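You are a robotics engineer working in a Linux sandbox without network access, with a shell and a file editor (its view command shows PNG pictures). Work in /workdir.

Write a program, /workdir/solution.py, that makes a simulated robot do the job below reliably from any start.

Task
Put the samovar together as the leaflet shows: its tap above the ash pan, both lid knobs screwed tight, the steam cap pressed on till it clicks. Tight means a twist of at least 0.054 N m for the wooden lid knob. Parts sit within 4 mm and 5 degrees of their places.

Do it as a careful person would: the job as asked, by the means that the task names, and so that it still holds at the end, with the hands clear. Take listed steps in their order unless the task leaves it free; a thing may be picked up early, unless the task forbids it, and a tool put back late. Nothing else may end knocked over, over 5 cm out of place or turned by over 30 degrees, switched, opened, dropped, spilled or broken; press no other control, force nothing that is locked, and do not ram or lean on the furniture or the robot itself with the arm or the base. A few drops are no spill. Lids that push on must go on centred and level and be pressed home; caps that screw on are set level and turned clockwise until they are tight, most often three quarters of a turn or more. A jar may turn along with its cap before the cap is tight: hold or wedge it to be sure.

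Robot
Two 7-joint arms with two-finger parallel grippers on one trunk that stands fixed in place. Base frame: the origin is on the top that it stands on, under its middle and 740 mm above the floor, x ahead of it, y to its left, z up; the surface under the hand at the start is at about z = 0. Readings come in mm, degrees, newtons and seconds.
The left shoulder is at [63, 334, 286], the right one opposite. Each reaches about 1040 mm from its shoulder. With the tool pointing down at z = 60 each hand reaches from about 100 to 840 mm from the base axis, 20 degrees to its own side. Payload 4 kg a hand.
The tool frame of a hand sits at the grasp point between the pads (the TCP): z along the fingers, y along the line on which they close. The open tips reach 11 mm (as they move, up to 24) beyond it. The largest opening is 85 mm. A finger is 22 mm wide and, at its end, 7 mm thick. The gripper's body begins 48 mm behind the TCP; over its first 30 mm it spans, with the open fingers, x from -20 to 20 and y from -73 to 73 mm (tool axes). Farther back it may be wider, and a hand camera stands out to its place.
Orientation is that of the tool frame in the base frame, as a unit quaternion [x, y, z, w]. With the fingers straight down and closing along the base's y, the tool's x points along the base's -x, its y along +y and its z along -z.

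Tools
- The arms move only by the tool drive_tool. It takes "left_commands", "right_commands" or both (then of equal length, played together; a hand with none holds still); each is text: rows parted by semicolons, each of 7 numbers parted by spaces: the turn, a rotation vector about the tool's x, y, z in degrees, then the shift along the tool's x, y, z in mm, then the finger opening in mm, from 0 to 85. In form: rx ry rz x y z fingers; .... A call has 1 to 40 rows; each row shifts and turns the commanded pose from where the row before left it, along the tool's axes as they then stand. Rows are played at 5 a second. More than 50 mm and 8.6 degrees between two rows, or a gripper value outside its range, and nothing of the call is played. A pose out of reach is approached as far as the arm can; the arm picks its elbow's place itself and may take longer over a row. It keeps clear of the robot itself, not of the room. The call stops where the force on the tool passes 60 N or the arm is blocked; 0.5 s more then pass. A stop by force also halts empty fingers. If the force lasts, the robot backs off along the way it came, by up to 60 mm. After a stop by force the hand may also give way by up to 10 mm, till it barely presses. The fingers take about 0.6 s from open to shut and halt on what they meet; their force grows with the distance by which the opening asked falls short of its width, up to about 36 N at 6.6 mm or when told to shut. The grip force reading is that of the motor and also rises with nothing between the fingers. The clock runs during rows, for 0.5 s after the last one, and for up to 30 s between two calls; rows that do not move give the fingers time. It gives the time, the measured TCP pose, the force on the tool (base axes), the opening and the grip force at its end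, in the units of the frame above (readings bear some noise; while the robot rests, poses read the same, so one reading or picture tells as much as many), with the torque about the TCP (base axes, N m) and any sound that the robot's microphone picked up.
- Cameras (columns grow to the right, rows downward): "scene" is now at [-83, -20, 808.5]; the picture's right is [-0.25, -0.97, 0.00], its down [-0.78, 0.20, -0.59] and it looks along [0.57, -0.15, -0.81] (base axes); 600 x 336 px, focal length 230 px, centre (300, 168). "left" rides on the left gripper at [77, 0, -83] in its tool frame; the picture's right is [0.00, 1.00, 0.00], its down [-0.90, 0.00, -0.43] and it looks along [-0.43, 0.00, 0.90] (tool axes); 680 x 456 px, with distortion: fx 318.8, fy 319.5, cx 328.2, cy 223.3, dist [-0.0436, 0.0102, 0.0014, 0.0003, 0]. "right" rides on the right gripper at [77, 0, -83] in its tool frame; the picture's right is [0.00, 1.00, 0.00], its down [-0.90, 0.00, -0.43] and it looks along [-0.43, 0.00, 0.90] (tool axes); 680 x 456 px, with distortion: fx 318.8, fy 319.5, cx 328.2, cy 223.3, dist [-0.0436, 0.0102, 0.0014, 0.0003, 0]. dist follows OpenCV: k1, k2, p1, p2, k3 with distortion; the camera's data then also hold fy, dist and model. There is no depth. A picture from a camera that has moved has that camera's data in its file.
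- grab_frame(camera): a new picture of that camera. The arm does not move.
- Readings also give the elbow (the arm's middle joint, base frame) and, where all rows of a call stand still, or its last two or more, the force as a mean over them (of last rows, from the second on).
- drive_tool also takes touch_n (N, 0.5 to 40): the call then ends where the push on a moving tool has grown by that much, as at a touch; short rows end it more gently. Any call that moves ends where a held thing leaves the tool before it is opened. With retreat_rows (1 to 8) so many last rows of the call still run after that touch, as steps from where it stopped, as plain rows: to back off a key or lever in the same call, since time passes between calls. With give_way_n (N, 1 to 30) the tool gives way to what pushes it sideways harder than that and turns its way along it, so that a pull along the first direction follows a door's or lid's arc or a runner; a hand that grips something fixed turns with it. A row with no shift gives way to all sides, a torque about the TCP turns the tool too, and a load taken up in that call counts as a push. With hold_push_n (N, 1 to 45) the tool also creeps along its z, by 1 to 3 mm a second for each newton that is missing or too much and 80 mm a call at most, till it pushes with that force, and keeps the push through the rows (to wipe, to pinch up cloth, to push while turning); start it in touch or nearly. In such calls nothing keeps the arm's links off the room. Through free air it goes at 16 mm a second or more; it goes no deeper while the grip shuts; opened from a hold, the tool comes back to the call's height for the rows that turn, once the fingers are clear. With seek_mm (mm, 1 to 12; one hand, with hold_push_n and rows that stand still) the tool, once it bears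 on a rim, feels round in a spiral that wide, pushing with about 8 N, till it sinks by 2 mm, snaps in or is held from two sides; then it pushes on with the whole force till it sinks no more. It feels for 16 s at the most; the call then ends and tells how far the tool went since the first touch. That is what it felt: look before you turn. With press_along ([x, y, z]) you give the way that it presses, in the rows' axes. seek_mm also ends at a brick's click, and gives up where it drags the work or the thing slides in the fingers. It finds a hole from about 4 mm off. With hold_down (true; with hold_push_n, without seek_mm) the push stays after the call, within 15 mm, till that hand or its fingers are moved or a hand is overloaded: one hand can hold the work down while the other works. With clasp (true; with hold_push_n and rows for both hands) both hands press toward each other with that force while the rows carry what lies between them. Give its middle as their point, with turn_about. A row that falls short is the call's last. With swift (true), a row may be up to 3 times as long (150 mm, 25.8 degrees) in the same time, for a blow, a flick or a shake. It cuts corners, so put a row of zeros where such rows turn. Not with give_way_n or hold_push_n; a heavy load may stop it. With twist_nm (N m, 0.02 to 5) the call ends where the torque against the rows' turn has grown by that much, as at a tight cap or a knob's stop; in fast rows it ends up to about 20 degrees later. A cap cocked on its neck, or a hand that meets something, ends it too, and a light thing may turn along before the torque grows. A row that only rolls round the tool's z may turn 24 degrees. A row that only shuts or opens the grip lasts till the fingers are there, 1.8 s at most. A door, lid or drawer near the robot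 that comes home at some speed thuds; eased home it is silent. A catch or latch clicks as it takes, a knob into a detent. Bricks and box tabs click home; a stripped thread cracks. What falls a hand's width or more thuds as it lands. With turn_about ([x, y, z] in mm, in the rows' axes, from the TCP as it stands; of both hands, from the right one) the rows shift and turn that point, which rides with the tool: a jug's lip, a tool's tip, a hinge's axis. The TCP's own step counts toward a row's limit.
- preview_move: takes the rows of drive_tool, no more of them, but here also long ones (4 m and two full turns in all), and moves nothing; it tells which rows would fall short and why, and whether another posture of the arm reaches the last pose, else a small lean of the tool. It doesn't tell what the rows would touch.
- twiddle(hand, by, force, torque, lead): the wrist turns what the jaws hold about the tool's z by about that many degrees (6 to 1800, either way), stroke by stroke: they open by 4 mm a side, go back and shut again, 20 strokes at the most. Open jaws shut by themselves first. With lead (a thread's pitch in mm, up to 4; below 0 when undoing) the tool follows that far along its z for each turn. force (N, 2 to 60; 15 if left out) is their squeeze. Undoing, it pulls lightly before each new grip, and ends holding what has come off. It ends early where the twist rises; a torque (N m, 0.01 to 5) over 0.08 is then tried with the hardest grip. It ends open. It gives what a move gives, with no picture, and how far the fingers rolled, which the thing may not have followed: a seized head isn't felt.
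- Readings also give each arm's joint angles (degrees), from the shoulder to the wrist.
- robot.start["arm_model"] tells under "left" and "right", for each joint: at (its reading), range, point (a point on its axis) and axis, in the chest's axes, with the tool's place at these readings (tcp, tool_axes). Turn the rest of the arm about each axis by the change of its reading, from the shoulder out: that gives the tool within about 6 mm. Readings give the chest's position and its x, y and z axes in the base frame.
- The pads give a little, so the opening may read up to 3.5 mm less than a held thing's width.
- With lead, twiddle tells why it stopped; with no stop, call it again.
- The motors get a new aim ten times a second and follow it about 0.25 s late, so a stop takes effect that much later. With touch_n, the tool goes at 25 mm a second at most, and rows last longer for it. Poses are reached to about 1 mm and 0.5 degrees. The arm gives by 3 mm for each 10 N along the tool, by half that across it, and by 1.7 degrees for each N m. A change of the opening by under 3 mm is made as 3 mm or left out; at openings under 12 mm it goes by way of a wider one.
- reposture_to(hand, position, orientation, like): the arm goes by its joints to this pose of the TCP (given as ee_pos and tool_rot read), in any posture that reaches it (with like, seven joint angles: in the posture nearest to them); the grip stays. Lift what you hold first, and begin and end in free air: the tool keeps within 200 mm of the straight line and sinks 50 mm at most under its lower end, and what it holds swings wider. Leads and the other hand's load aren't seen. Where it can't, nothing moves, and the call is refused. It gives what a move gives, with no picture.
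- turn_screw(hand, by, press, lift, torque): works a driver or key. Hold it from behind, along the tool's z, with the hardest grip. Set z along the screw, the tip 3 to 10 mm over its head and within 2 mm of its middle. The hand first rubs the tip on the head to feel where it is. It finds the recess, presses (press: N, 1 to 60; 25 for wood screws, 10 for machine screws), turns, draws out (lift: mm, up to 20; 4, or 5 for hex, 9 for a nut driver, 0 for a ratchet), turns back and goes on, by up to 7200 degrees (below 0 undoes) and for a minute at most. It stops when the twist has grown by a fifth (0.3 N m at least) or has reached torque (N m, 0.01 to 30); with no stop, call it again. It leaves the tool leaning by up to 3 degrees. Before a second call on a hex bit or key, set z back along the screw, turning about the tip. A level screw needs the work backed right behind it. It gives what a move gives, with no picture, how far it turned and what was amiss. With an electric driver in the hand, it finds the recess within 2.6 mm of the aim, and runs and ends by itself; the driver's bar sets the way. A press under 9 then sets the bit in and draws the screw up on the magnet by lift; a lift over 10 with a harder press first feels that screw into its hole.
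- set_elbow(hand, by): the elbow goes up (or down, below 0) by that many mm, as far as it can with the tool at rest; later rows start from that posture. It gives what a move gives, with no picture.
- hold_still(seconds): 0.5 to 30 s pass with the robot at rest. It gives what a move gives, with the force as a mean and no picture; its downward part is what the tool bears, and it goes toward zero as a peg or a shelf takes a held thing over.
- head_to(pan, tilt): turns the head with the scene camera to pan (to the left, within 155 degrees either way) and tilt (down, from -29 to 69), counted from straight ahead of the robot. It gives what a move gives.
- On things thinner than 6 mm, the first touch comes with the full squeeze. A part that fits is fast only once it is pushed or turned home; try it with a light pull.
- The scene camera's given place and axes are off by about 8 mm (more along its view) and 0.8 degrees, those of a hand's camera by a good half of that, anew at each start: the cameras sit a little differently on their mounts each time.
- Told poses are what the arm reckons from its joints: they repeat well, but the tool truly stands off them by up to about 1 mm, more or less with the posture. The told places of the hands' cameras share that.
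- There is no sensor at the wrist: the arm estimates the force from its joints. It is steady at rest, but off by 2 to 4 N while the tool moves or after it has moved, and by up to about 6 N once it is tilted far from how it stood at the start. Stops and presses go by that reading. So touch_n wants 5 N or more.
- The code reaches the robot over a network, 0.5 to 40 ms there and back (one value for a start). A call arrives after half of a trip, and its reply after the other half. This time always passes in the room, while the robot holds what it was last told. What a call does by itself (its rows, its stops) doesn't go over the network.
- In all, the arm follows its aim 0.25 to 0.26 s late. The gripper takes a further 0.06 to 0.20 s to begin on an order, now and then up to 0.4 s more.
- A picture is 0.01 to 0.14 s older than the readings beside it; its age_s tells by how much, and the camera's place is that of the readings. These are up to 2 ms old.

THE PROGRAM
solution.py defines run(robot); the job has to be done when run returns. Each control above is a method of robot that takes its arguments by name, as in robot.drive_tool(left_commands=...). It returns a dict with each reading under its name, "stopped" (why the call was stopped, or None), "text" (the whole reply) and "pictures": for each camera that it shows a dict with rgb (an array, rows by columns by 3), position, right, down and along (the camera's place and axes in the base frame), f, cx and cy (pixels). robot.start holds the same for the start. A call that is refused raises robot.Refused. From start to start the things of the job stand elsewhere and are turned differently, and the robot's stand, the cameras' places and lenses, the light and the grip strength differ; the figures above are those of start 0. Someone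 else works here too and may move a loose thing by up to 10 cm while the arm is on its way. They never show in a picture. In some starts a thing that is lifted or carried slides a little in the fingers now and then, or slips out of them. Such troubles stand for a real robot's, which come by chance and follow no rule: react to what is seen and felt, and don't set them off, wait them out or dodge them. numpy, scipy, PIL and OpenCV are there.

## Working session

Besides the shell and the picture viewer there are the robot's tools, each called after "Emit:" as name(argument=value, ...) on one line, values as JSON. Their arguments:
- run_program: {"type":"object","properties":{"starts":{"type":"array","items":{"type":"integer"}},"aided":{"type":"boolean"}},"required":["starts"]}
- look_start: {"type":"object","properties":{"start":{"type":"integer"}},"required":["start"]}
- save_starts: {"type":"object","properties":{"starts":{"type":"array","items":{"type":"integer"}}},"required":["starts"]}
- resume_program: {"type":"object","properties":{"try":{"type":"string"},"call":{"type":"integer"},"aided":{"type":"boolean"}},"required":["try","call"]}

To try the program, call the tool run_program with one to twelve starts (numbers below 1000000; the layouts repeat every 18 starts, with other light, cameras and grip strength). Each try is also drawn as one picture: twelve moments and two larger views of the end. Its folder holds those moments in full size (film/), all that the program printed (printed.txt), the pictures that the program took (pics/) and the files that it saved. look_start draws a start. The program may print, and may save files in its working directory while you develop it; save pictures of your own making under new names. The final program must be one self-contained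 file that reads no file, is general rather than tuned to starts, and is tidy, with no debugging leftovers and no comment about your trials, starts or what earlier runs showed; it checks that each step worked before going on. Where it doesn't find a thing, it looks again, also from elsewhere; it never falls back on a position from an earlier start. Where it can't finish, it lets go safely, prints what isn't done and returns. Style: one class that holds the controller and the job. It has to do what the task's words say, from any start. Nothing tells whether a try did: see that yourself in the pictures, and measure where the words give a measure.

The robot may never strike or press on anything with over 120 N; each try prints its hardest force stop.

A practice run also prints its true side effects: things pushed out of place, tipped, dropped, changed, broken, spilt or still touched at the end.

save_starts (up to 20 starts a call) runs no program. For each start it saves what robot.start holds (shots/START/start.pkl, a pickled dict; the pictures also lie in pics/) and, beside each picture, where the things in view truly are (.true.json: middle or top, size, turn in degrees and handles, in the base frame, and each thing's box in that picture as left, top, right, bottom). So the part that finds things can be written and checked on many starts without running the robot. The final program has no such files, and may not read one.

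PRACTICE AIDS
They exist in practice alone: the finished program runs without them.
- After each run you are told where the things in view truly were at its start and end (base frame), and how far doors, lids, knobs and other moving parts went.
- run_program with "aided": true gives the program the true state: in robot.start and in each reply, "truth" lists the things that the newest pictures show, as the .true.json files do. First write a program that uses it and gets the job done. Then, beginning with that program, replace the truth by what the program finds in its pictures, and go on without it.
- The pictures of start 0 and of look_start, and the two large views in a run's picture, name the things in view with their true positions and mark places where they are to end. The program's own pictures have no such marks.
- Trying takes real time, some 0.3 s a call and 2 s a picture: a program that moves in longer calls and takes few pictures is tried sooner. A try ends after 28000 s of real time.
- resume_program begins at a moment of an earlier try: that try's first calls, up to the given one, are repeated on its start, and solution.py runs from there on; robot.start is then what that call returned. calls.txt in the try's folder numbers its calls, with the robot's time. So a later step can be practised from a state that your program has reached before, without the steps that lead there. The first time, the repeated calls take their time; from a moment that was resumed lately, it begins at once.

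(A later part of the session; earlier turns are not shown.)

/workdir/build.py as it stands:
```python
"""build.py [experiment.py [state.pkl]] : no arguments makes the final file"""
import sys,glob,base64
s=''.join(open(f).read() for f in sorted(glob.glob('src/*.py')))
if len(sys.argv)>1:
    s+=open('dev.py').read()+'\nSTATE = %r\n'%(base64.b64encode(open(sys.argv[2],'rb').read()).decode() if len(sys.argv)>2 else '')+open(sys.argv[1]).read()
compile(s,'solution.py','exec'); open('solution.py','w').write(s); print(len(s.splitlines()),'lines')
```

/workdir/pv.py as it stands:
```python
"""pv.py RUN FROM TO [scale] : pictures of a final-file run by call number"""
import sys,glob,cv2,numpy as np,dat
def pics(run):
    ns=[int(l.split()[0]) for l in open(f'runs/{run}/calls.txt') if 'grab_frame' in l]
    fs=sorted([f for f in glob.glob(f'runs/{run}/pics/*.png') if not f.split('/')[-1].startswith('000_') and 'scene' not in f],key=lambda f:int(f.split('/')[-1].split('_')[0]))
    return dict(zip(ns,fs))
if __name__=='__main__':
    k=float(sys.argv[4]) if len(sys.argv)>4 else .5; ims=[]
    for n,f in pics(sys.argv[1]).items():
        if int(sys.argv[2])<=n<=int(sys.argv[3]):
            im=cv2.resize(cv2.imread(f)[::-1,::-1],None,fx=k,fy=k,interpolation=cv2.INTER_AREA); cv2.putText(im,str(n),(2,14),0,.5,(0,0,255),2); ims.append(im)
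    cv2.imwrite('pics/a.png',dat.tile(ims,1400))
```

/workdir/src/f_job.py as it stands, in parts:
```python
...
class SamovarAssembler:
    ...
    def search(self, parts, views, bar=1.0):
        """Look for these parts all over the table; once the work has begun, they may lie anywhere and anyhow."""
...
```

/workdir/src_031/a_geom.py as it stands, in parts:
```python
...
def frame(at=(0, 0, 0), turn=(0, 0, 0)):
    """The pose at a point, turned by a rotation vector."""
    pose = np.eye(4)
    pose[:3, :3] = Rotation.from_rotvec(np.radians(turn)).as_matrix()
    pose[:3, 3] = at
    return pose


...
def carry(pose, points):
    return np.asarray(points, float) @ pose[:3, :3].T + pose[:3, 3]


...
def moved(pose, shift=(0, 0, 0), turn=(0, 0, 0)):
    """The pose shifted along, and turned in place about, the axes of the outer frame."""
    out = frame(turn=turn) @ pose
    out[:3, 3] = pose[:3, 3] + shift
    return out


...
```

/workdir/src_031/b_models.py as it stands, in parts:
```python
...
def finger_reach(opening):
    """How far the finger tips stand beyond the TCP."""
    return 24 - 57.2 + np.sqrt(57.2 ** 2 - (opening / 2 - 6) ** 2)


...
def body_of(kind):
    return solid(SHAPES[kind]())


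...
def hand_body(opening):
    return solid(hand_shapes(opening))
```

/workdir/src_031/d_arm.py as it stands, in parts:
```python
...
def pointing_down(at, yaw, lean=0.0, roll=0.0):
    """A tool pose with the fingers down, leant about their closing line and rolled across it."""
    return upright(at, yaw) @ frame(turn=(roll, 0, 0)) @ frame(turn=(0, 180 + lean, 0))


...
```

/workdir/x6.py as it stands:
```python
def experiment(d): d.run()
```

```bash
cd /workdir && ls runs | grep -E "^02[5-9]|^03" | tr '\n' ' ' | cut -c1-1500; echo; cat runs/025_start*/lines.txt | grep TRIAL | cut -c1-150 | awk '{print $3,$4,$6}' | sort | uniq -c | head -5; cat runs/025_start*/lines.txt | grep TRIAL | grep -v "jolts -" | cut -c1-170 | head -60
```

```text
025_start136 025_start137 025_start139 025_start141 025_start142 025_start150 025_start151 025_start152 025_start153 025_start156 025_start158 025_start167 026_start0 027_start109 027_start124 027_start128 027_start130 027_start131 027_start133 027_start141 027_start149 027_start154 027_start155 027_start157 027_start159 028_start200 028_start201 028_start202 028_start203 028_start204 028_start205 028_start206 028_start207 028_start208 028_start209 028_start210 028_start211 029_start205 029_start209 029_start211 029_start212 029_start213 029_start214 029_start215 029_start216 029_start217 029_start218 029_start219 029_start221 030_start230 030_start231 030_start232 030_start233 030_start234 030_start235 030_start236 030_start237 030_start238 030_start239 030_start240 030_start241 031_start300 031_start301 031_start302 031_start303 031_start304 031_start305 031_start306 031_start307 031_start308 031_start309 031_start310 031_start311 032_start302 033_start302 034_start302 035_start306 036_start306 037_start306 038_start306 

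      1 drop -3.5 (array([
      1 drop -3.5 -2
      3 drop -3.5 -3
      6 drop -3.5 -4
      1 drop -3.5 -9
170 TRIAL press -3.5 rel -3 z135 t1 F [-4.2 -1.9  7.4] jolts S ok dF [0. 0. 0.] B [ 501. -188.  135.   98.    0.] live True
194 TRIAL settle 3.5 rel 2 z138 t1 F [-2.4 -2.5 -5.4] jolts DS ok dF [0. 0. 0.] B [ 492. -190.  135.  100.    0.] live True
318 TRIAL drop -3.5 rel -3 z135 t0 F [-2.3 -3.  -6.5] jolts S ok dF [0. 0. 0.] B [ 497. -197.  135.  103.    0.] live True
330 TRIAL press 0 rel 0 z136 t4 F [-1.6  1.1  4.5] jolts S ok dF [0. 0. 0.] B [ 491. -184.  135.  108.    0.] live True
353 TRIAL press -3.5 rel -3 z135 t1 F [-3.  -1.9  5.9] jolts U ok dF [0. 0. 0.] B [ 494. -191.  135.  102.    0.] live True
400 TRIAL settle -3.5 rel -3 z135 t1 F [-1.2 -2.   4.6] jolts S ok dF [0. 0. 0.] B [ 495. -195.  135.  102.    0.] live True
424 TRIAL press -3.5 rel -3 z135 t1 F [-2.8 -3.3  8.6] jolts S ok dF [0. 0. 0.] B [ 487. -197.  135.   98.    0.] live True
457 TRIAL drop 0 rel 0 z135 t1 F [-1.2 -1.7 -6.2] jolts U ok dF [0. 0. 0.] B [ 491. -201.  135.  106.    0.] live True
594 TRIAL press -3.5 rel -3 z135 t2 F [-3.2 -1.7  7.9] jolts S ok dF [0. 0. 0.] B [ 495. -208.  135.  101.    0.] live True
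629 TRIAL settle -3.5 rel 0 z138 t5 F [ 2.6  0.9 -7.5] jolts D ok dF [0. 0. 0.] B [ 496. -202.  135.  106.    0.] live True
676 TRIAL settle 0 rel 15 z135 t1 F [-3.7  0.7 -3.3] jolts D ok dF [0. 0. 0.] B [ 492. -200.  135.  111.    0.] live True
146 TRIAL drop 0 rel 0 z135 t1 F [ 0.5  1.9 -5. ] jolts S ok dF [0. 0. 0.] B [ 539. -166.  135.  109.    0.] live True
157 TRIAL drop -3.5 rel -2 z138 t2 F [-0.7  0.6 -4.6] jolts S ok dF [0. 0. 0.] B [ 528. -176.  135.  103.    0.] live True
270 TRIAL press -3.5 rel -3 z135 t2 F [-2.8  0.8  9.8] jolts S ok dF [0. 0. 0.] B [ 521. -175.  135.   94.    0.] live True
352 TRIAL press -3.5 rel -3 z135 t1 F [-3.7  0.7  8.8] jolts S ok dF [0. 0. 0.] B [ 516. -175.  135.  102.    0.] live True
398 TRIAL touch -3.5 rel -6 z147 t1 F [-1.   0.9  8.1] jolts DO  dF [0. 0. 0.] B [ 507. -187.  147.  111.    6.] live True
433 TRIAL settle 3.5 rel 3 z135 t0 F [-1.8  1.2  4.6] jolts S ok dF [0. 0. 0.] B [ 523. -176.  135.  120.    0.] live True
489 TRIAL press 0 rel 0 z135 t1 F [-1.6  1.2  4.6] jolts S ok dF [0. 0. 0.] B [ 538. -170.  135.  123.    0.] live True
533 TRIAL drop -3.5 rel -3 z135 t0 F [-2.2  0.6 -4.1] jolts S ok dF [0. 0. 0.] B [ 546. -176.  135.  117.    0.] live True
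567 TRIAL touch 3.5 rel 3 z135 t1 F [-1.6  2.6  5.2] jolts U ok dF [0. 0. 0.] B [ 543. -168.  135.  124.    0.] live True
650 TRIAL settle 3.5 rel 5 z144 t3 F [-0.5  1.2  4. ] jolts DS ok dF [0. 0. 0.] B [ 556. -185.  135.  145.    0.] live True
181 TRIAL press 3.5 rel 3 z135 t1 F [-2.6 -3.2  6.5] jolts S ok dF [0. 0. 0.] B [ 529. -185.  135.  102.    0.] live True
192 TRIAL touch 7.5 rel 7 z148 t4 F [ 0.3  0.2 -3.5] jolts SU ok dF [ 0. -1.  0.] B [ 521. -191.  135.   93.    0.] live True
271 TRIAL settle -3.5 rel -3 z135 t0 F [-0.5  0.2  3.5] jolts U ok dF [0. 0. 0.] B [ 517. -195.  135.   89.    0.] live True
318 TRIAL settle 0 rel -2 z136 t2 F [-1.   0.  -5.1] jolts D ok dF [0. 0. 0.] B [ 509. -185.  135.   96.    0.] live True
330 TRIAL press -3.5 rel -4 z135 t1 F [-3.9 -0.9  7.7] jolts S ok dF [0. 0. 0.] B [ 509. -186.  135.   93.    0.] live True
387 TRIAL touch 3.5 rel 4 z135 t0 F [-1.8  0.8  2.7] jolts S ok dF [0. 0. 0.] B [ 507. -183.  135.  110.    0.] live True
421 TRIAL press -3.5 rel -4 z135 t1 F [-0.8 -0.5  8.1] jolts S ok dF [0. 0. 0.] B [ 511. -188.  135.  102.    0.] live True
445 TRIAL settle 0 rel 0 z135 t0 F [1.4 1.8 5.2] jolts S ok dF [0. 0. 0.] B [ 519. -193.  135.  108.    0.] live True
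479 TRIAL settle 3.5 rel 3 z135 t0 F [-0.2 -0.2 -0.7] jolts S ok dF [0. 0. 0.] B [ 511. -196.  135.  108.    0.] live True
74 TRIAL touch 3.5 rel 4 z135 t0 F [-1.1  1.1 -5.4] jolts OU  dF [ 19.  -8. -14.] B [ 502. -200.  136.   55.    2.] live True
98 TRIAL settle 3.5 rel 0 z140 t3 F [ 4.3  0.6 -4.7] jolts D ok dF [0. 0. 0.] B [ 503. -198.  135.   54.    0.] live True
122 TRIAL press 0 rel 13 z136 t5 F [-11.3  -0.2   8.8] jolts D ok dF [0. 0. 0.] B [ 491. -182.  135.   65.    0.] live True
146 TRIAL press -3.5 rel -3 z135 t0 F [-4.2  0.1  6. ] jolts S ok dF [0. 0. 0.] B [ 488. -187.  135.   49.    0.] live True
168 TRIAL drop -3.5 rel -4 z135 t1 F [ 1. -1. -3.] jolts S ok dF [0. 0. 0.] B [ 498. -194.  135.   44.    0.] live True
236 TRIAL drop 3.5 rel 3 z135 t1 F [-0.1  0.7 -6.2] jolts S ok dF [0. 0. 0.] B [ 510. -199.  135.   49.    0.] live True
258 TRIAL touch 0 rel 7 z138 t3 F [ 0.1  0.9 -1.3] jolts D ok dF [0. 0. 0.] B [ 516. -198.  135.   52.    0.] live True
269 TRIAL press 0 rel -5 z144 t4 F [-3.3 -0.1  2.4] jolts D  dF [0. 0. 0.] B [ 514. -205.  138.   39.   10.] live True
315 TRIAL settle 0 rel 1 z135 t0 F [0.9 0.9 4.7] jolts O  dF [0. 0. 1.] B [ 514. -203.  137.   40.    8.] live False
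336 TRIAL touch -3.5 rel 9 z148 t1 F [-6.   0.4 -0.1] jolts DO  dF [0. 0. 0.] B [ 513. -183.  147.   48.   10.] live True
383 TRIAL press 3.5 rel 3 z135 t0 F [-3.4  0.4 11.5] jolts OS ok dF [-1.  6. -1.] B [ 530. -202.  135.   42.    0.] live True
395 TRIAL settle 0 rel 0 z135 t0 F [-2.5  1.6  0.6] jolts U ok dF [0. 0. 0.] B [ 543. -195.  135.   45.    0.] live True
406 TRIAL touch 0 rel -3 z139 t1 F [-3.1 -0.1 -4.5] jolts S ok dF [0. 0. 0.] B [ 547. -195.  135.   44.    0.] live True
418 TRIAL settle 3.5 rel 4 z135 t1 F [-0.7  0.2  1.5] jolts U ok dF [0. 0. 0.] B [ 557. -199.  135.   46.    0.] live True
439 TRIAL touch 3.5 rel -4 z146 t3 F [-1.9  2.5 -0.3] jolts DU  dF [0. 0. 0.] B [ 558. -203.  138.   30.   11.] live True
506 TRIAL touch 0 rel 0 z142 t2 F [-0.4  0.7 -5.1] jolts S ok dF [0. 0. 0.] B [ 564. -188.  135.   38.    0.] live True
528 TRIAL touch 3.5 rel 4 z135 t0 F [-0.5  1.   3.7] jolts SU ok dF [0. 0. 0.] B [ 573. -174.  135.   46.    0.] live True
550 TRIAL press 0 rel 26 z147 t2 F [-3.5  3.4  4.1] jolts D  dF [0. 0. 0.] B [ 574. -153.  146.   48.   14.] live True
574 TRIAL press 3.5 rel -2 z136 t5 F [-0.6  1.  -4.5] jolts DU ok dF [0. 0. 0.] B [ 579. -174.  135.   21.    0.] live True
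260 TRIAL press -3.5 rel -4 z135 t1 F [-4.7 -1.8 11.3] jolts U ok dF [0. 0. 0.] B [ 521. -172.  135.   76.    0.] live True
315 TRIAL touch 0 rel -1 z135 t1 F [-0.7 -0.1  3.9] jolts U ok dF [0. 0. 0.] B [ 522. -177.  135.   86.    0.] live True
386 TRIAL settle 0 rel -4 z142 t2 F [-0.1 -0.5 -4.1] jolts D ok dF [0. 0. 0.] B [ 516. -184.  135.   85.    0.] live True
457 TRIAL press -3.5 rel -1 z136 t2 F [ 1.  -2.8  2.8] jolts DO ok dF [  9. -16.  10.] B [ 525. -207.  135.   85.    1.] live True
570 TRIAL touch -3.5 rel -11 z142 t7 F [ 0.2 -0.1 -2.7] jolts D ok dF [0. 0. 0.] B [ 532. -212.  135.   97.    0.] live True
593 TRIAL press -3.5 rel -8 z142 t3 F [2.3 4.4 5.4] jolts D  dF [ 2. -1.  0.] B [ 539. -205.  138.  104.    3.] live True
603 TRIAL drop -7.5 rel -7 z142 t1 F [ 0.3  1.9 -3.3] jolts O  dF [0. 0. 0.] B [ 539. -205.  138.  104.    3.] live True
614 TRIAL settle -3.5 rel -4 z149 t1 F [0.  2.4 2.7] jolts O  dF [0. 0. 0.] B [ 538. -202.  138.  108.    3.] live True
624 TRIAL drop -3.5 LOST (array([ 512., -217.,  111.]), array([ 538., -208.,  141.,  108.,    1.])) (array([ 518., -213.,  117.]), array([ 542., -192.,  137.,  128.,    3
158 TRIAL press 0 rel -8 z140 t6 F [-0.2 -2.7 -2.1] jolts D ok dF [0. 0. 0.] B [398.  59. 135.  55.   0.] live True
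237 TRIAL press 3.5 rel 4 z135 t2 F [-0.7  2.  10.1] jolts S ok dF [0. 0. 0.] B [400.  66. 135.  66.   0.] live True
```

```bash
cd /workdir && for s in 301 302 311; do grep -i -E "foot|ash pan|grate|boiler " runs/031_start$s/printed.txt | cut -c1-220; echo; done; ls runs/031_start302; sed -n 108,124p runs/031_start302/calls.txt | cut -c1-200
```

```text
calls.txt
film
film.png
pics
printed.txt
solution.py
108 186.1 s reposture_to
109 186.8 s drive_tool
110 186.8 s grab_frame
111 189.2 s drive_tool
112 189.2 s grab_frame
113 191.3 s drive_tool
114 191.3 s grab_frame
115 192.3 s drive_tool
116 194.4 s drive_tool
117 194.5 s grab_frame
118 195.6 s drive_tool
119 197.1 s drive_tool
120 198.5 s drive_tool
121 200.4 s reposture_to
122 201.2 s drive_tool
123 201.2 s grab_frame
124 203.4 s drive_tool
```

```bash
cd /workdir && cat > t42.py <<'E'
import re,glob,collections
T=collections.defaultdict(lambda:collections.Counter())
for f in glob.glob('runs/025_start*/lines.txt'):
    for l in open(f):
        m=re.search(r'TRIAL (\w+) (\S+) rel (\S+) z(\d+) t(\d+).*jolts (\S+)',l)
        if m:
            k=(m[1]=='drop',float(m[2])); T[k]['n']+=1
            for c in m[6].strip('-'): T[k][c]+=1
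for k in sorted(T): print(k,dict(T[k]))
E
python t42.py; sed -n 120,227p src/a_geom.py | head -0; cat runs/034_start302/solution.py | head -20; cat runs/034_start302/printed.txt | head; python pv.py 031_start302 110 126 0.5
```

```text
(False, -7.5) {'n': 30}
(False, -3.5) {'n': 40, 'S': 10, 'D': 6, 'O': 5, 'U': 4}
(False, 0.0) {'n': 64, 'S': 5, 'D': 8, 'O': 1, 'U': 2}
(False, 3.5) {'n': 27, 'S': 9, 'U': 7, 'D': 5, 'O': 2}
(False, 7.5) {'n': 36, 'S': 1, 'U': 1}
(True, -7.5) {'n': 12, 'O': 1}
(True, -3.5) {'n': 11, 'S': 4}
(True, 0.0) {'n': 22, 'S': 1, 'U': 1}
(True, 3.5) {'n': 10, 'S': 1}
(True, 7.5) {'n': 12}
import re
def run(robot):
    r = robot.start
    print({k: r[k] for k in r if k.endswith(('ee_pos', 'angles', 'ft_force', 'width')) or k == 'stopped'}, re.findall(r'heard:.*', r['text']))
{'stopped': None, 'left_ee_pos': [300.2, 540.0, 379.9], 'left_ft_force': [0.9, 2.7, 1.6], 'left_width': 85.0, 'left_joint angles': [-27.8, 0.4, 13.9, 92.8, -0.2, 86.9, 41.7], 'right_ee_pos': [539.1, -162.5, 197.4], 'right_ft_force': [0.3, 1.2, -1.8], 'right_width': 24.8, 'right_joint angles': [17.2, 27.5, 0.1, 92.1, -4.0, 53.2, -64.8]} []
```

View /workdir/pics/a.png

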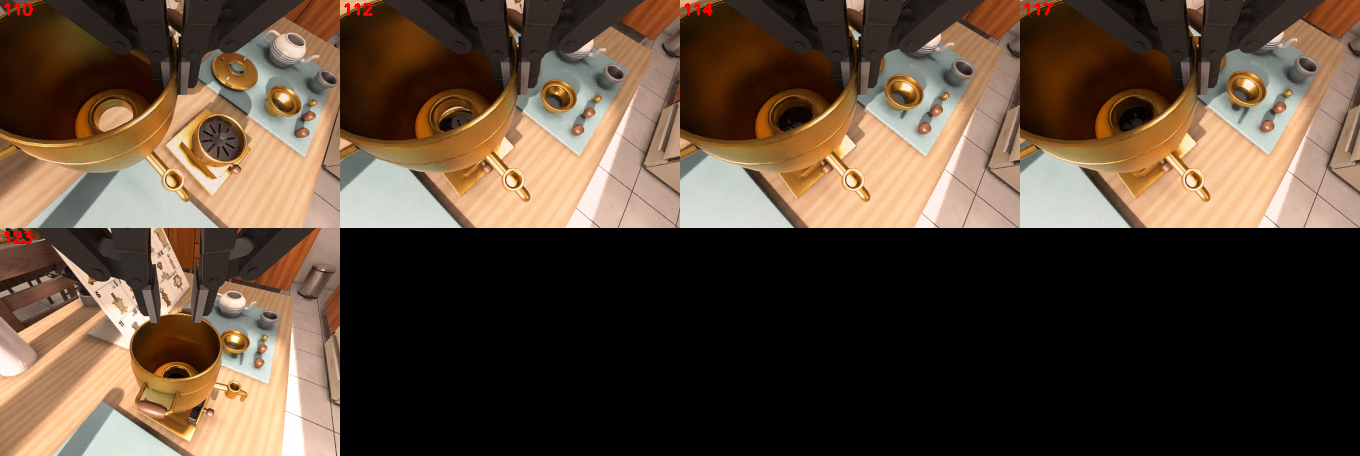

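```bash
cd /workdir && python build.py x6.py && cat off.py | head -40; cat > t43.py <<'E'
from off import *
P={'foot':np.eye(4)}
for st in STEPS: P[st.name]=P[st.base]@frame(st.seat)
pts=np.vstack([carry(P[st.name],body_of(st.kind).skin) for st in STEPS[1:]]+[body_of('foot').skin]); T=cKDTree(pts)
print('roll  ',*['%5d'%r for r in range(0,91,10)])
for lean in range(10,-81,-10):
    row=[]
    for roll in range(0,91,10):
        end=P['ash pan']@pointing_down((0,-46.8,13),90,lean,roll)@frame((11,0,2-finger_reach(0)))
        sk=hand_body(0).skin
        r=min(T.query(carry(moved(end,(0,-o,0))@frame(-b*UP),sk))[0].min() for o,b in ((0,0),(10,0),(20,0),(25,20),(25,40),(25,70)))
        row.append('%2.0f/%2.0f'%(r,carry(end,sk[sk[:,2]<-30])[:,2].min()))
    print('%5d '%lean,*row)
E
python t43.py
```

```text
2205 lines
"""offline helpers: from off import *"""
import glob,json,pickle,time,re
for f in sorted(glob.glob('src/*.py')): exec(open(f).read())
STATE=''; exec(open('dev.py').read().split('class Spy')[0])
import dat
np.set_printoptions(precision=2,suppress=True,linewidth=200)
def mount_of(c): return frame(c[:3],c[3:])
def load_run(run,only=None):
    shots=pickle.load(open(f'runs/{run}/shots.pkl','rb'))
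    files=sorted([f for f in glob.glob(f'runs/{run}/pics/*.png') if not f.split('/')[-1].startswith('000_') and 'scene' not in f],key=lambda f:int(f.split('/')[-1].split('_')[0])); files=files[:len(shots)] if shots[0]['n']<20 else files[-len(shots):]
    V={}
    for s,f in zip(shots,files):
        if only is not None and s['n'] not in only: continue
        p=json.load(open(f[:-4]+'.json')); p['position']=carry(s['tool'],CAMERA); p['rgb']=cv2.imread(f)[...,::-1]
        v=make_view(p,mount_of(s['mount'])); v.hand=s['hand']; v.tool=s['tool']; v.screens=[(hand_body(round(s['w'])),s['tool'])]; v.s=s; v.n=s['n']; V[s['n']]=v
    return V
def truths(*lists):
    out={}
    for l in lists:
        for t in l or []:
            k=TRUE.get(t['name'])
            if k=='knob': k='knob%d'%min([i for i in range(9) if 'knob%d'%i not in out or np.linalg.norm(out['knob%d'%i][:2,3]-t['centre'][:2])<5])
            if k: out[k]=true_pose(t)
    return out
def kind_of(k): return 'knob' if 'knob' in k else k
def overlay(v,items,focus=None,W=None,margin=12):
    """items: (body,pose) list; focus: index of the item to zoom on"""
    P=[]
    for i,(b,T) in enumerate(items):
        idx,w=shown_edges(v,b,T,[x for j,x in enumerate(items) if j!=i]); P.append((project(v,carry(T,b.rows[idx,:3])),w))
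    lo,hi,k=np.zeros(2),v.size-1.,1
    if focus is not None and len(P[focus][0]): lo=P[focus][0].min(0)-margin; hi=P[focus][0].max(0)+margin
    if W: k=W/(hi-lo).max()
    im=cv2.warpAffine(v.rgb[...,::-1].copy(),np.array([[-k,0,hi[0]*k],[0,-k,hi[1]*k]]),tuple(((hi-lo)*k).astype(int).tolist()),flags=cv2.INTER_CUBIC)
    for px,w in P:
        for p,ww in zip((hi-px)*k,w): cv2.circle(im,tuple(np.round(p*8).astype(int).tolist()),7,(255,0,255) if ww==1 else (255,255,0),-1,cv2.LINE_AA,3)
    cv2.putText(im,str(getattr(v,'n','')),(2,12),0,.45,(0,0,255)); return im
def show(ims,name='a',W=1400): cv2.imwrite(f'pics/{name}.png',dat.tile(ims,W))
STARTS=(0,2,5,6,8,10,11,16,21,23,35,41)
def survey_of(st):
roll       0    10    20    30    40    50    60    70    80    90
   10   0/84  0/79  0/70  0/60  0/49  0/35  0/15  1/-4  1/-22  0/-38
    0   0/85  0/80  0/71  0/61  0/50  3/36  9/16  4/-3  4/-22  1/-38
  -10   0/81  0/75  0/66  0/56  0/46  4/33 11/13 10/-5  8/-23  5/-38
  -20   0/74  0/69  0/60  0/51  0/41  3/28 11/ 9 10/-8 10/-24 10/-38
  -30   0/65  1/60  0/51  0/42  0/32  0/21 10/ 4 10/-11 10/-26 10/-38
  -40   0/43  0/35  0/28  1/20  1/13  1/ 6  5/-2 10/-16 10/-28 10/-38
  -50   1/17  1/10  1/ 4  3/-2  1/-7  1/-11  2/-13  8/-21 10/-30 10/-38
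  -60  10/-8  9/-15  7/-20  6/-24  5/-27  0/-27  2/-26  7/-26 10/-33 10/-38
  -70   8/-34  8/-41  8/-46  8/-48  8/-47  8/-44  5/-39  6/-32 10/-36 10/-38
  -80   6/-60  6/-67  6/-70  6/-70  6/-67  6/-61  7/-52  8/-41  9/-39 10/-38
```

```bash
cd /workdir && cat > t43.py <<'E'
from off import *
P={'foot':np.eye(4)}
for st in STEPS: P[st.name]=P[st.base]@frame(st.seat)
pts=np.vstack([carry(P[st.name],body_of(st.kind).skin) for st in STEPS[1:]]+[body_of('foot').skin]); T=cKDTree(pts)
def table(at,yaw,leans):
  print(at,yaw); print('roll  ',*['%5d'%r for r in range(0,81,10)])
  for lean in leans:
    row=[]
    for roll in range(0,81,10):
        s=1 if yaw==90 else -1
        pose=pointing_down(at,yaw,lean*s,roll*s)
        a=np.array(at,float); a[0]*=np.sign(-pose[0,2]+1e-9); pose[:3,3]=a
        end=P['ash pan']@pose@frame((11*s,0,1-finger_reach(0)))
        sk=hand_body(0).skin; hb=sk[sk[:,2]<12]
        r=min(T.query(carry(moved(end,(0,-o,0))@frame(-b*UP),hb))[0].min() for o,b in ((0,0),(10,0),(20,0),(25,20),(25,40),(25,70)))
        row.append('%2.0f/%2.0f'%(r,carry(end,sk[sk[:,2]<-30])[:,2].min()))
    print('%5d '%lean,*row)
table((0,-46.8,15),270,range(-40,-91,-10))
table((18,-25.4,18),90,range(0,-61,-10))
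table((18,-25.4,18),270,range(-20,-81,-10))
E
python t43.py
```

```text
(0, -46.8, 15) 270
roll       0    10    20    30    40    50    60    70    80
  -40   0/58  0/55  0/47  1/40  0/30  1/16  5/ 2 13/-12 18/-24
  -50   1/48  1/45  1/38  2/31  1/20  0/ 7  2/-5  8/-17 14/-27
  -60   9/29  8/25  7/22  6/19  5/ 9  1/-3  2/-13  6/-22 11/-29
  -70  21/ 8 20/ 4 18/ 2 17/ 1 16/-3 10/-13  4/-21  5/-28  9/-32
  -80  22/-13 21/-16 21/-17 21/-17 20/-16 19/-24 13/-29  9/-33  8/-35
  -90  19/-31 19/-34 19/-35 19/-33 19/-30 19/-34 19/-37 16/-39 12/-38
(18, -25.4, 18) 90
roll       0    10    20    30    40    50    60    70    80
    0   0/91  0/86  0/77  0/67  0/56  0/42  4/22  4/ 2  3/-17
  -10   0/87  0/81  0/72  0/62  0/52  3/38  6/19  6/ 0  1/-18
  -20   0/80  0/74  0/66  0/57  2/47  8/33  8/15  8/-3  1/-19
  -30   0/71  0/66  0/57  0/48  1/38 10/26 10/10  8/-6  4/-21
  -40   0/48  0/41  0/34  0/26  1/18  7/12  9/ 3  7/-10  6/-23
  -50   1/23  0/16  0/10  0/ 4  0/-1  2/-5  7/-8  6/-15  6/-25
  -60   1/-2  1/-9  0/-15  0/-19  0/-21  0/-22  2/-21  5/-21  5/-28
(18, -25.4, 18) 270
roll       0    10    20    30    40    50    60    70    80
  -20   0/80  0/73  0/65  0/56  0/47  8/34  8/16  8/-1  2/-17
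  -30   0/71  0/66  0/58  0/50  1/41 10/27 10/11  8/-5  5/-19
  -40   0/61  0/58  0/50  0/43  1/33  7/19  9/ 5  7/-9  6/-21
  -50   0/51  0/48  0/41  0/34  0/23  1/10  7/-2  6/-14  6/-24
  -60   0/32  1/28  0/25  0/22  0/12  0/ 0  2/-10  5/-19  5/-26
  -70   5/11  5/ 7  3/ 5  2/ 4  1/-0  0/-10  1/-18  2/-25  4/-29
  -80   1/-10  1/-13  1/-14  1/-14  1/-13  1/-21  0/-26  1/-30  1/-32
```

```bash
cd /workdir && cat src/c_vision.py
```

```text
# ---------------------------------------------------------------- pictures

# How freely a pose is fitted, in mm along and degrees about x, y and z.
MOUNT_LEEWAY = np.array([4, 4, 5, 0.6, 0.6, 0.6])
STANDING = np.array([5, 5, 1, 0, 0, 5])
ON_ITS_LEVEL = np.array([5, 5, 0.3, 0, 0, 5])
ASKEW = np.array([4, 4, 3, 8, 8, 5])
SEATED = np.array([3, 3, 1, 1.5, 1.5, 4])
LOOSELY_SEATED = np.array([3, 3, 3, 4.5, 4.5, 4])
SLIDING = np.array([0.5, 0.3, 2, 1, 3, 0.7])
FINE = (2, 1.5, 1, 1, 0.8)
FIXED_POINT = 128


def make_view(picture, mount=np.eye(4)):
    """A picture with its lens, its camera's pose and its smoothed colours, with more contrast in the dark."""
    told = np.eye(4)
    u, _, vt = np.linalg.svd(np.array([picture['right'], picture['down'], picture['along']]).T)
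    told[:3, :3], told[:3, 3] = u @ vt, picture['position']
    rgb = np.ascontiguousarray(picture['rgb'])
    lab = cv2.cvtColor(cv2.GaussianBlur(rgb.astype(np.float32) / 255, (0, 0), 0.8), cv2.COLOR_RGB2Lab)
    dark = np.exp(-lab[..., :1] / 20)
    lab = np.dstack([lab[..., :1] + 30 * (1 - dark), lab[..., 1:] * (1.5 + 2.25 * dark)]) * FIXED_POINT
    return Record(rgb=rgb, lab=lab.astype(np.int16), told=told, pose=told @ mount, screens=[], free=None,
                  focal=np.array([picture['f'], picture.get('fy', picture['f'])]),
                  centre=np.array([picture['cx'], picture['cy']]), size=np.array(rgb.shape[1::-1]),
                  dist=np.array(picture.get('dist', np.zeros(5)), float))


def project(view, points):
    local = (points - view.pose[:3, 3]) @ view.pose[:3, :3]
    depth = np.maximum(local[..., 2], 1e-3)
    x, y = np.clip(local[..., 0] / depth, -2, 2), np.clip(local[..., 1] / depth, -2, 2)
    k1, k2, p1, p2, _ = view.dist
    r2 = x * x + y * y
    grow = 1 + r2 * (k1 + k2 * r2)
    bent = [x * grow + 2 * p1 * x * y + p2 * (r2 + 2 * x * x), y * grow + 2 * p2 * x * y + p1 * (r2 + 2 * y * y)]
    return np.stack(bent, -1) * view.focal + view.centre


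def in_picture(view, pixels, margin=4):
    return ((pixels > margin) & (pixels < view.size - 1 - margin)).all(-1)


def sample(image, pixels):
    grid = pixels.astype(np.float32).reshape(len(pixels), -1, 2)
    values = cv2.remap(image, grid, None, cv2.INTER_LINEAR, borderMode=cv2.BORDER_REPLICATE)
    return values.reshape(pixels.shape[:-1] + image.shape[2:]) / np.float32(FIXED_POINT)


def shown_edges(view, body, pose, others=()):
    """Indices and weights of the body's edge samples that the view shows, about 3 pixels apart."""
    rows, eye = body.rows, view.pose[:3, 3]
    sight = carry(inverse(pose), eye) - rows[:, :3]
    first, second = (sight * rows[:, 6:9]).sum(1) > 0, (sight * rows[:, 9:12]).sum(1) > 0
    weight = np.where(first != second, 1.0, rows[:, 12] * first) * ~body.seam
    index = np.flatnonzero(weight)
    pixels = project(view, carry(pose, rows[index, :3]))
    index = index[in_picture(view, pixels)]
    clear = carry(pose, rows[index, :3] + 1.3 * unit(rows[index, 6:9] + rows[index, 9:12]))
    for other, place in [*view.screens, (body, pose), *others]:
        if len(index):
            keep = ~blocked(other, place, clear, eye)
            index, clear = index[keep], clear[keep]
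    index = index[np.argsort(-weight[index], kind='stable')]
    cells = (project(view, carry(pose, rows[index, :3])) // 2.5).astype(int) @ [1, 1000]
    index = index[np.unique(cells, return_index=True)[1]]
    return index, weight[index]


def edge_pixels(view, rows, pose):
    """Edge samples as points in the room, as pixels, and as normals in the picture."""
    turn = np.swapaxes(pose[..., :3, :3], -1, -2)
    points = rows[:, :3] @ turn + pose[..., None, :3, 3]
    pixels = project(view, points)
    tangent = unit(project(view, points + 0.1 * rows[:, 3:6] @ turn) - pixels)
    return points, pixels, tangent[..., ::-1] * [1, -1]


def edge_strength(view, pixels, normals):
    """How strongly the picture changes across, rather than along, the given edges."""
    across, along = (np.linalg.norm(sample(view.lab, pixels + way) - sample(view.lab, pixels - way), axis=-1) / 2
                     for way in (normals, normals[..., ::-1] * [1, -1]))
    return np.maximum(across - along, 0)


def match_edges(view, pixels, normals, scale):
    """For each edge sample, the offset along its normal to the likeliest edge in the picture, and its worth."""
    offsets = np.arange(-np.ceil(2.5 * scale + 1), np.ceil(2.5 * scale + 1) + 0.1, 0.5)
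    strength = edge_strength(view, pixels[:, None] + offsets[:, None] * normals[:, None], normals[:, None])
    left, middle, right = strength[:, :-2], strength[:, 1:-1], strength[:, 2:]
    worth = middle ** 2 / (middle ** 2 + 9) * ((middle >= left) & (middle > right))
    best = (worth * middle ** 0.3 * np.exp(-0.5 * (offsets[1:-1] / (1.3 * scale)) ** 2)).argmax(1)
    at = np.arange(len(best)), best
    fine = 0.25 * (left[at] - right[at]) / np.minimum(left[at] - 2 * middle[at] + right[at], -1e-6)
    return offsets[1:-1][best] + np.clip(fine, -0.25, 0.25), worth[at]


def sweep_edges(view, pixels, normals, weight, reach):
    """Like match_edges, but for the one shift of all samples together that puts most of them on edges."""
    line = np.linspace(-reach, reach, 25)
    shifts, stride = np.stack(np.meshgrid(line, line), -1).reshape(-1, 2), len(pixels) // 120 + 1
    strength = edge_strength(view, pixels[::stride] + shifts[:, None], normals[::stride])
    scores = strength / (strength + 5) @ weight[::stride] / weight[::stride].sum()
    return normals @ shifts[scores.argmax()], np.full(len(pixels), scores.max() - np.median(scores))


def pixel_slopes(view, points, normals):
    """How far each point's pixel moves along its normal for a millimetre along each base axis."""
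    pixels = project(view, points)
    return np.stack([((project(view, points + step) - pixels) * normals).sum(1) for step in np.eye(3) * 0.1], 1) * 10


def track(body, pose, leeway, pivot=None):
    """A body whose pose may be fitted; the leeway is in mm and degrees along and about the pivot's axes."""
    return Record(body=body, first=pose, pose=pose, leeway=np.maximum(leeway, 1e-3), change=np.zeros(6),
                  pivot=frame(pose[:3, 3]) if pivot is None else pivot, score=0.0, seen=0.0)


def fit(tracks, views, others=(), scales=(4, 3, 2, 1.5, 1, 1, 0.8), mount=None):
    """Move the tracks, and the camera's mount if one is given, until their edges lie on those in the views."""
    count = 6 * len(tracks) + 6
    stiffness = np.concatenate([t.leeway for t in tracks] + [MOUNT_LEEWAY if mount else np.full(6, 1e-3)]) ** -2.0
    shown = {}
    for turn, scale in enumerate(scales):
        change = np.concatenate([t.change for t in tracks] + [mount.change if mount else np.zeros(6)])
        normal, pull = np.diag(stiffness), -stiffness * change
        for number, thing in enumerate(tracks):
            slots = np.r_[6 * number:6 * number + 6, count - 6:count]
            around = [*others, *[(t.body, t.pose) for t in tracks if t is not thing]]
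            found = thing.seen = 0.0
            for place, view in enumerate(views):
                if turn % 3 == 0:
                    shown[number, place] = shown_edges(view, thing.body, thing.pose, around)
                index, weight = shown[number, place]
                if len(index) < 8:
                    continue
                points, pixels, normals = edge_pixels(view, thing.body.rows[index], thing.pose)
                if scale > 3:
                    offsets, worth = sweep_edges(view, pixels, normals, weight, scale)
                else:
                    offsets, worth = match_edges(view, pixels, normals, scale)
                slopes = pixel_slopes(view, points, normals)
                rates = np.c_[rates_about(thing.pivot, points, slopes), -rates_about(view.pose, points, slopes)]
                found += (weight * worth * np.exp(-0.5 * (offsets / 1.2) ** 2)).sum()
                thing.seen += weight.sum()
                doubt = 1 + (offsets / scale) ** 2 if scale <= 3 else 1 + 4 * np.mean(offsets ** 2) / scale ** 2
                weight = weight * worth / (doubt ** 2 * min(scale, 1.5) ** 2 * (2 + weight.sum() / 100))
                normal[np.ix_(slots, slots)] += rates.T @ (rates * weight[:, None])
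                pull[slots] += rates.T @ (weight * offsets)
            thing.score = found / max(thing.seen, 8)
        change = (change + np.linalg.solve(normal, pull)).reshape(-1, 6)
        for thing, own in zip(tracks, change):
            thing.change = own
            thing.pose = thing.pivot @ frame(own[:3], own[3:]) @ inverse(thing.pivot) @ thing.first
        if mount:
            mount.change = change[-1]
            for view in views:
                view.pose = view.told @ frame(mount.change[:3], mount.change[3:])
    return tracks[0]


def rates_about(pivot, points, slopes):
    """How far the pixels move for a shift along, and a turn about, each of the pivot's axes."""
    turning = np.radians(np.cross(points - pivot[:3, 3], slopes))
    return np.c_[slopes @ pivot[:3, :3], turning @ pivot[:3, :3]]


def likeliest(views, body, pose, spans, others=(), pivot=None):
    """The pose that puts most of the body's edges on edges in the views; spans give (reach, step) for each freedom."""
    lines = [step * np.arange(-(reach // step), reach // step + 1) for reach, step in
             (spans.get(freedom, (0, 1)) for freedom in ('x', 'y', 'z', 'roll', 'pitch', 'yaw'))]
    changes = np.stack(np.meshgrid(*lines), -1).reshape(-1, 6)
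    moves, pivot = np.tile(np.eye(4), (len(changes), 1, 1)), frame(pose[:3, 3]) if pivot is None else pivot
    moves[:, :3, 3], moves[:, :3, :3] = changes[:, :3], Rotation.from_rotvec(changes[:, 3:], degrees=True).as_matrix()
    poses, total = pivot @ moves @ inverse(pivot) @ pose, -1e-6 * np.abs(changes).sum(1)
    for view in views:
        index, weight = shown_edges(view, body, pose, others)
        if len(index) >= 8:
            stride = len(index) // 150 + 1
            strength = edge_strength(view, *edge_pixels(view, body.rows[index[::stride]], poses)[1:])
            total += strength ** 2 / (strength ** 2 + 9) @ weight[::stride] * stride
    return poses[total.argmax()]


def facing(views, kind, pose):
    """The pose turned so that a round part's marks lie where the views show them."""
    return likeliest(views, marks_of(kind), pose, dict(yaw=(180, 1.5)), pivot=pose) if marks_of(kind) else pose


def recess_contrast(view, foot):
    """How much darker the foot's front looks just within the jambs than on them; None if the view does not show it."""
    patches = carry(foot, np.stack(np.meshgrid([-0.7, 0, 0.7], [-42], [32, 35, 38, 41]), -1).reshape(-1, 3)
                    + np.array([-34.5, -27.8, 27.8, 34.5])[:, None, None] * [1, 0, 0])
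    eye, pixels = view.pose[:3, 3], project(view, patches)
    if (unit(patches[2, 4] - eye) @ foot[:3, 1] < 0.35 or not in_picture(view, pixels).all()
            or any(blocked(*screen, patches[:, 4], eye).any() for screen in view.screens)):
        return None
    light = np.log(sample(view.rgb, pixels).mean((1, 2)) * FIXED_POINT + 12)
    return min(light[0] - light[1], light[3] - light[2])
```

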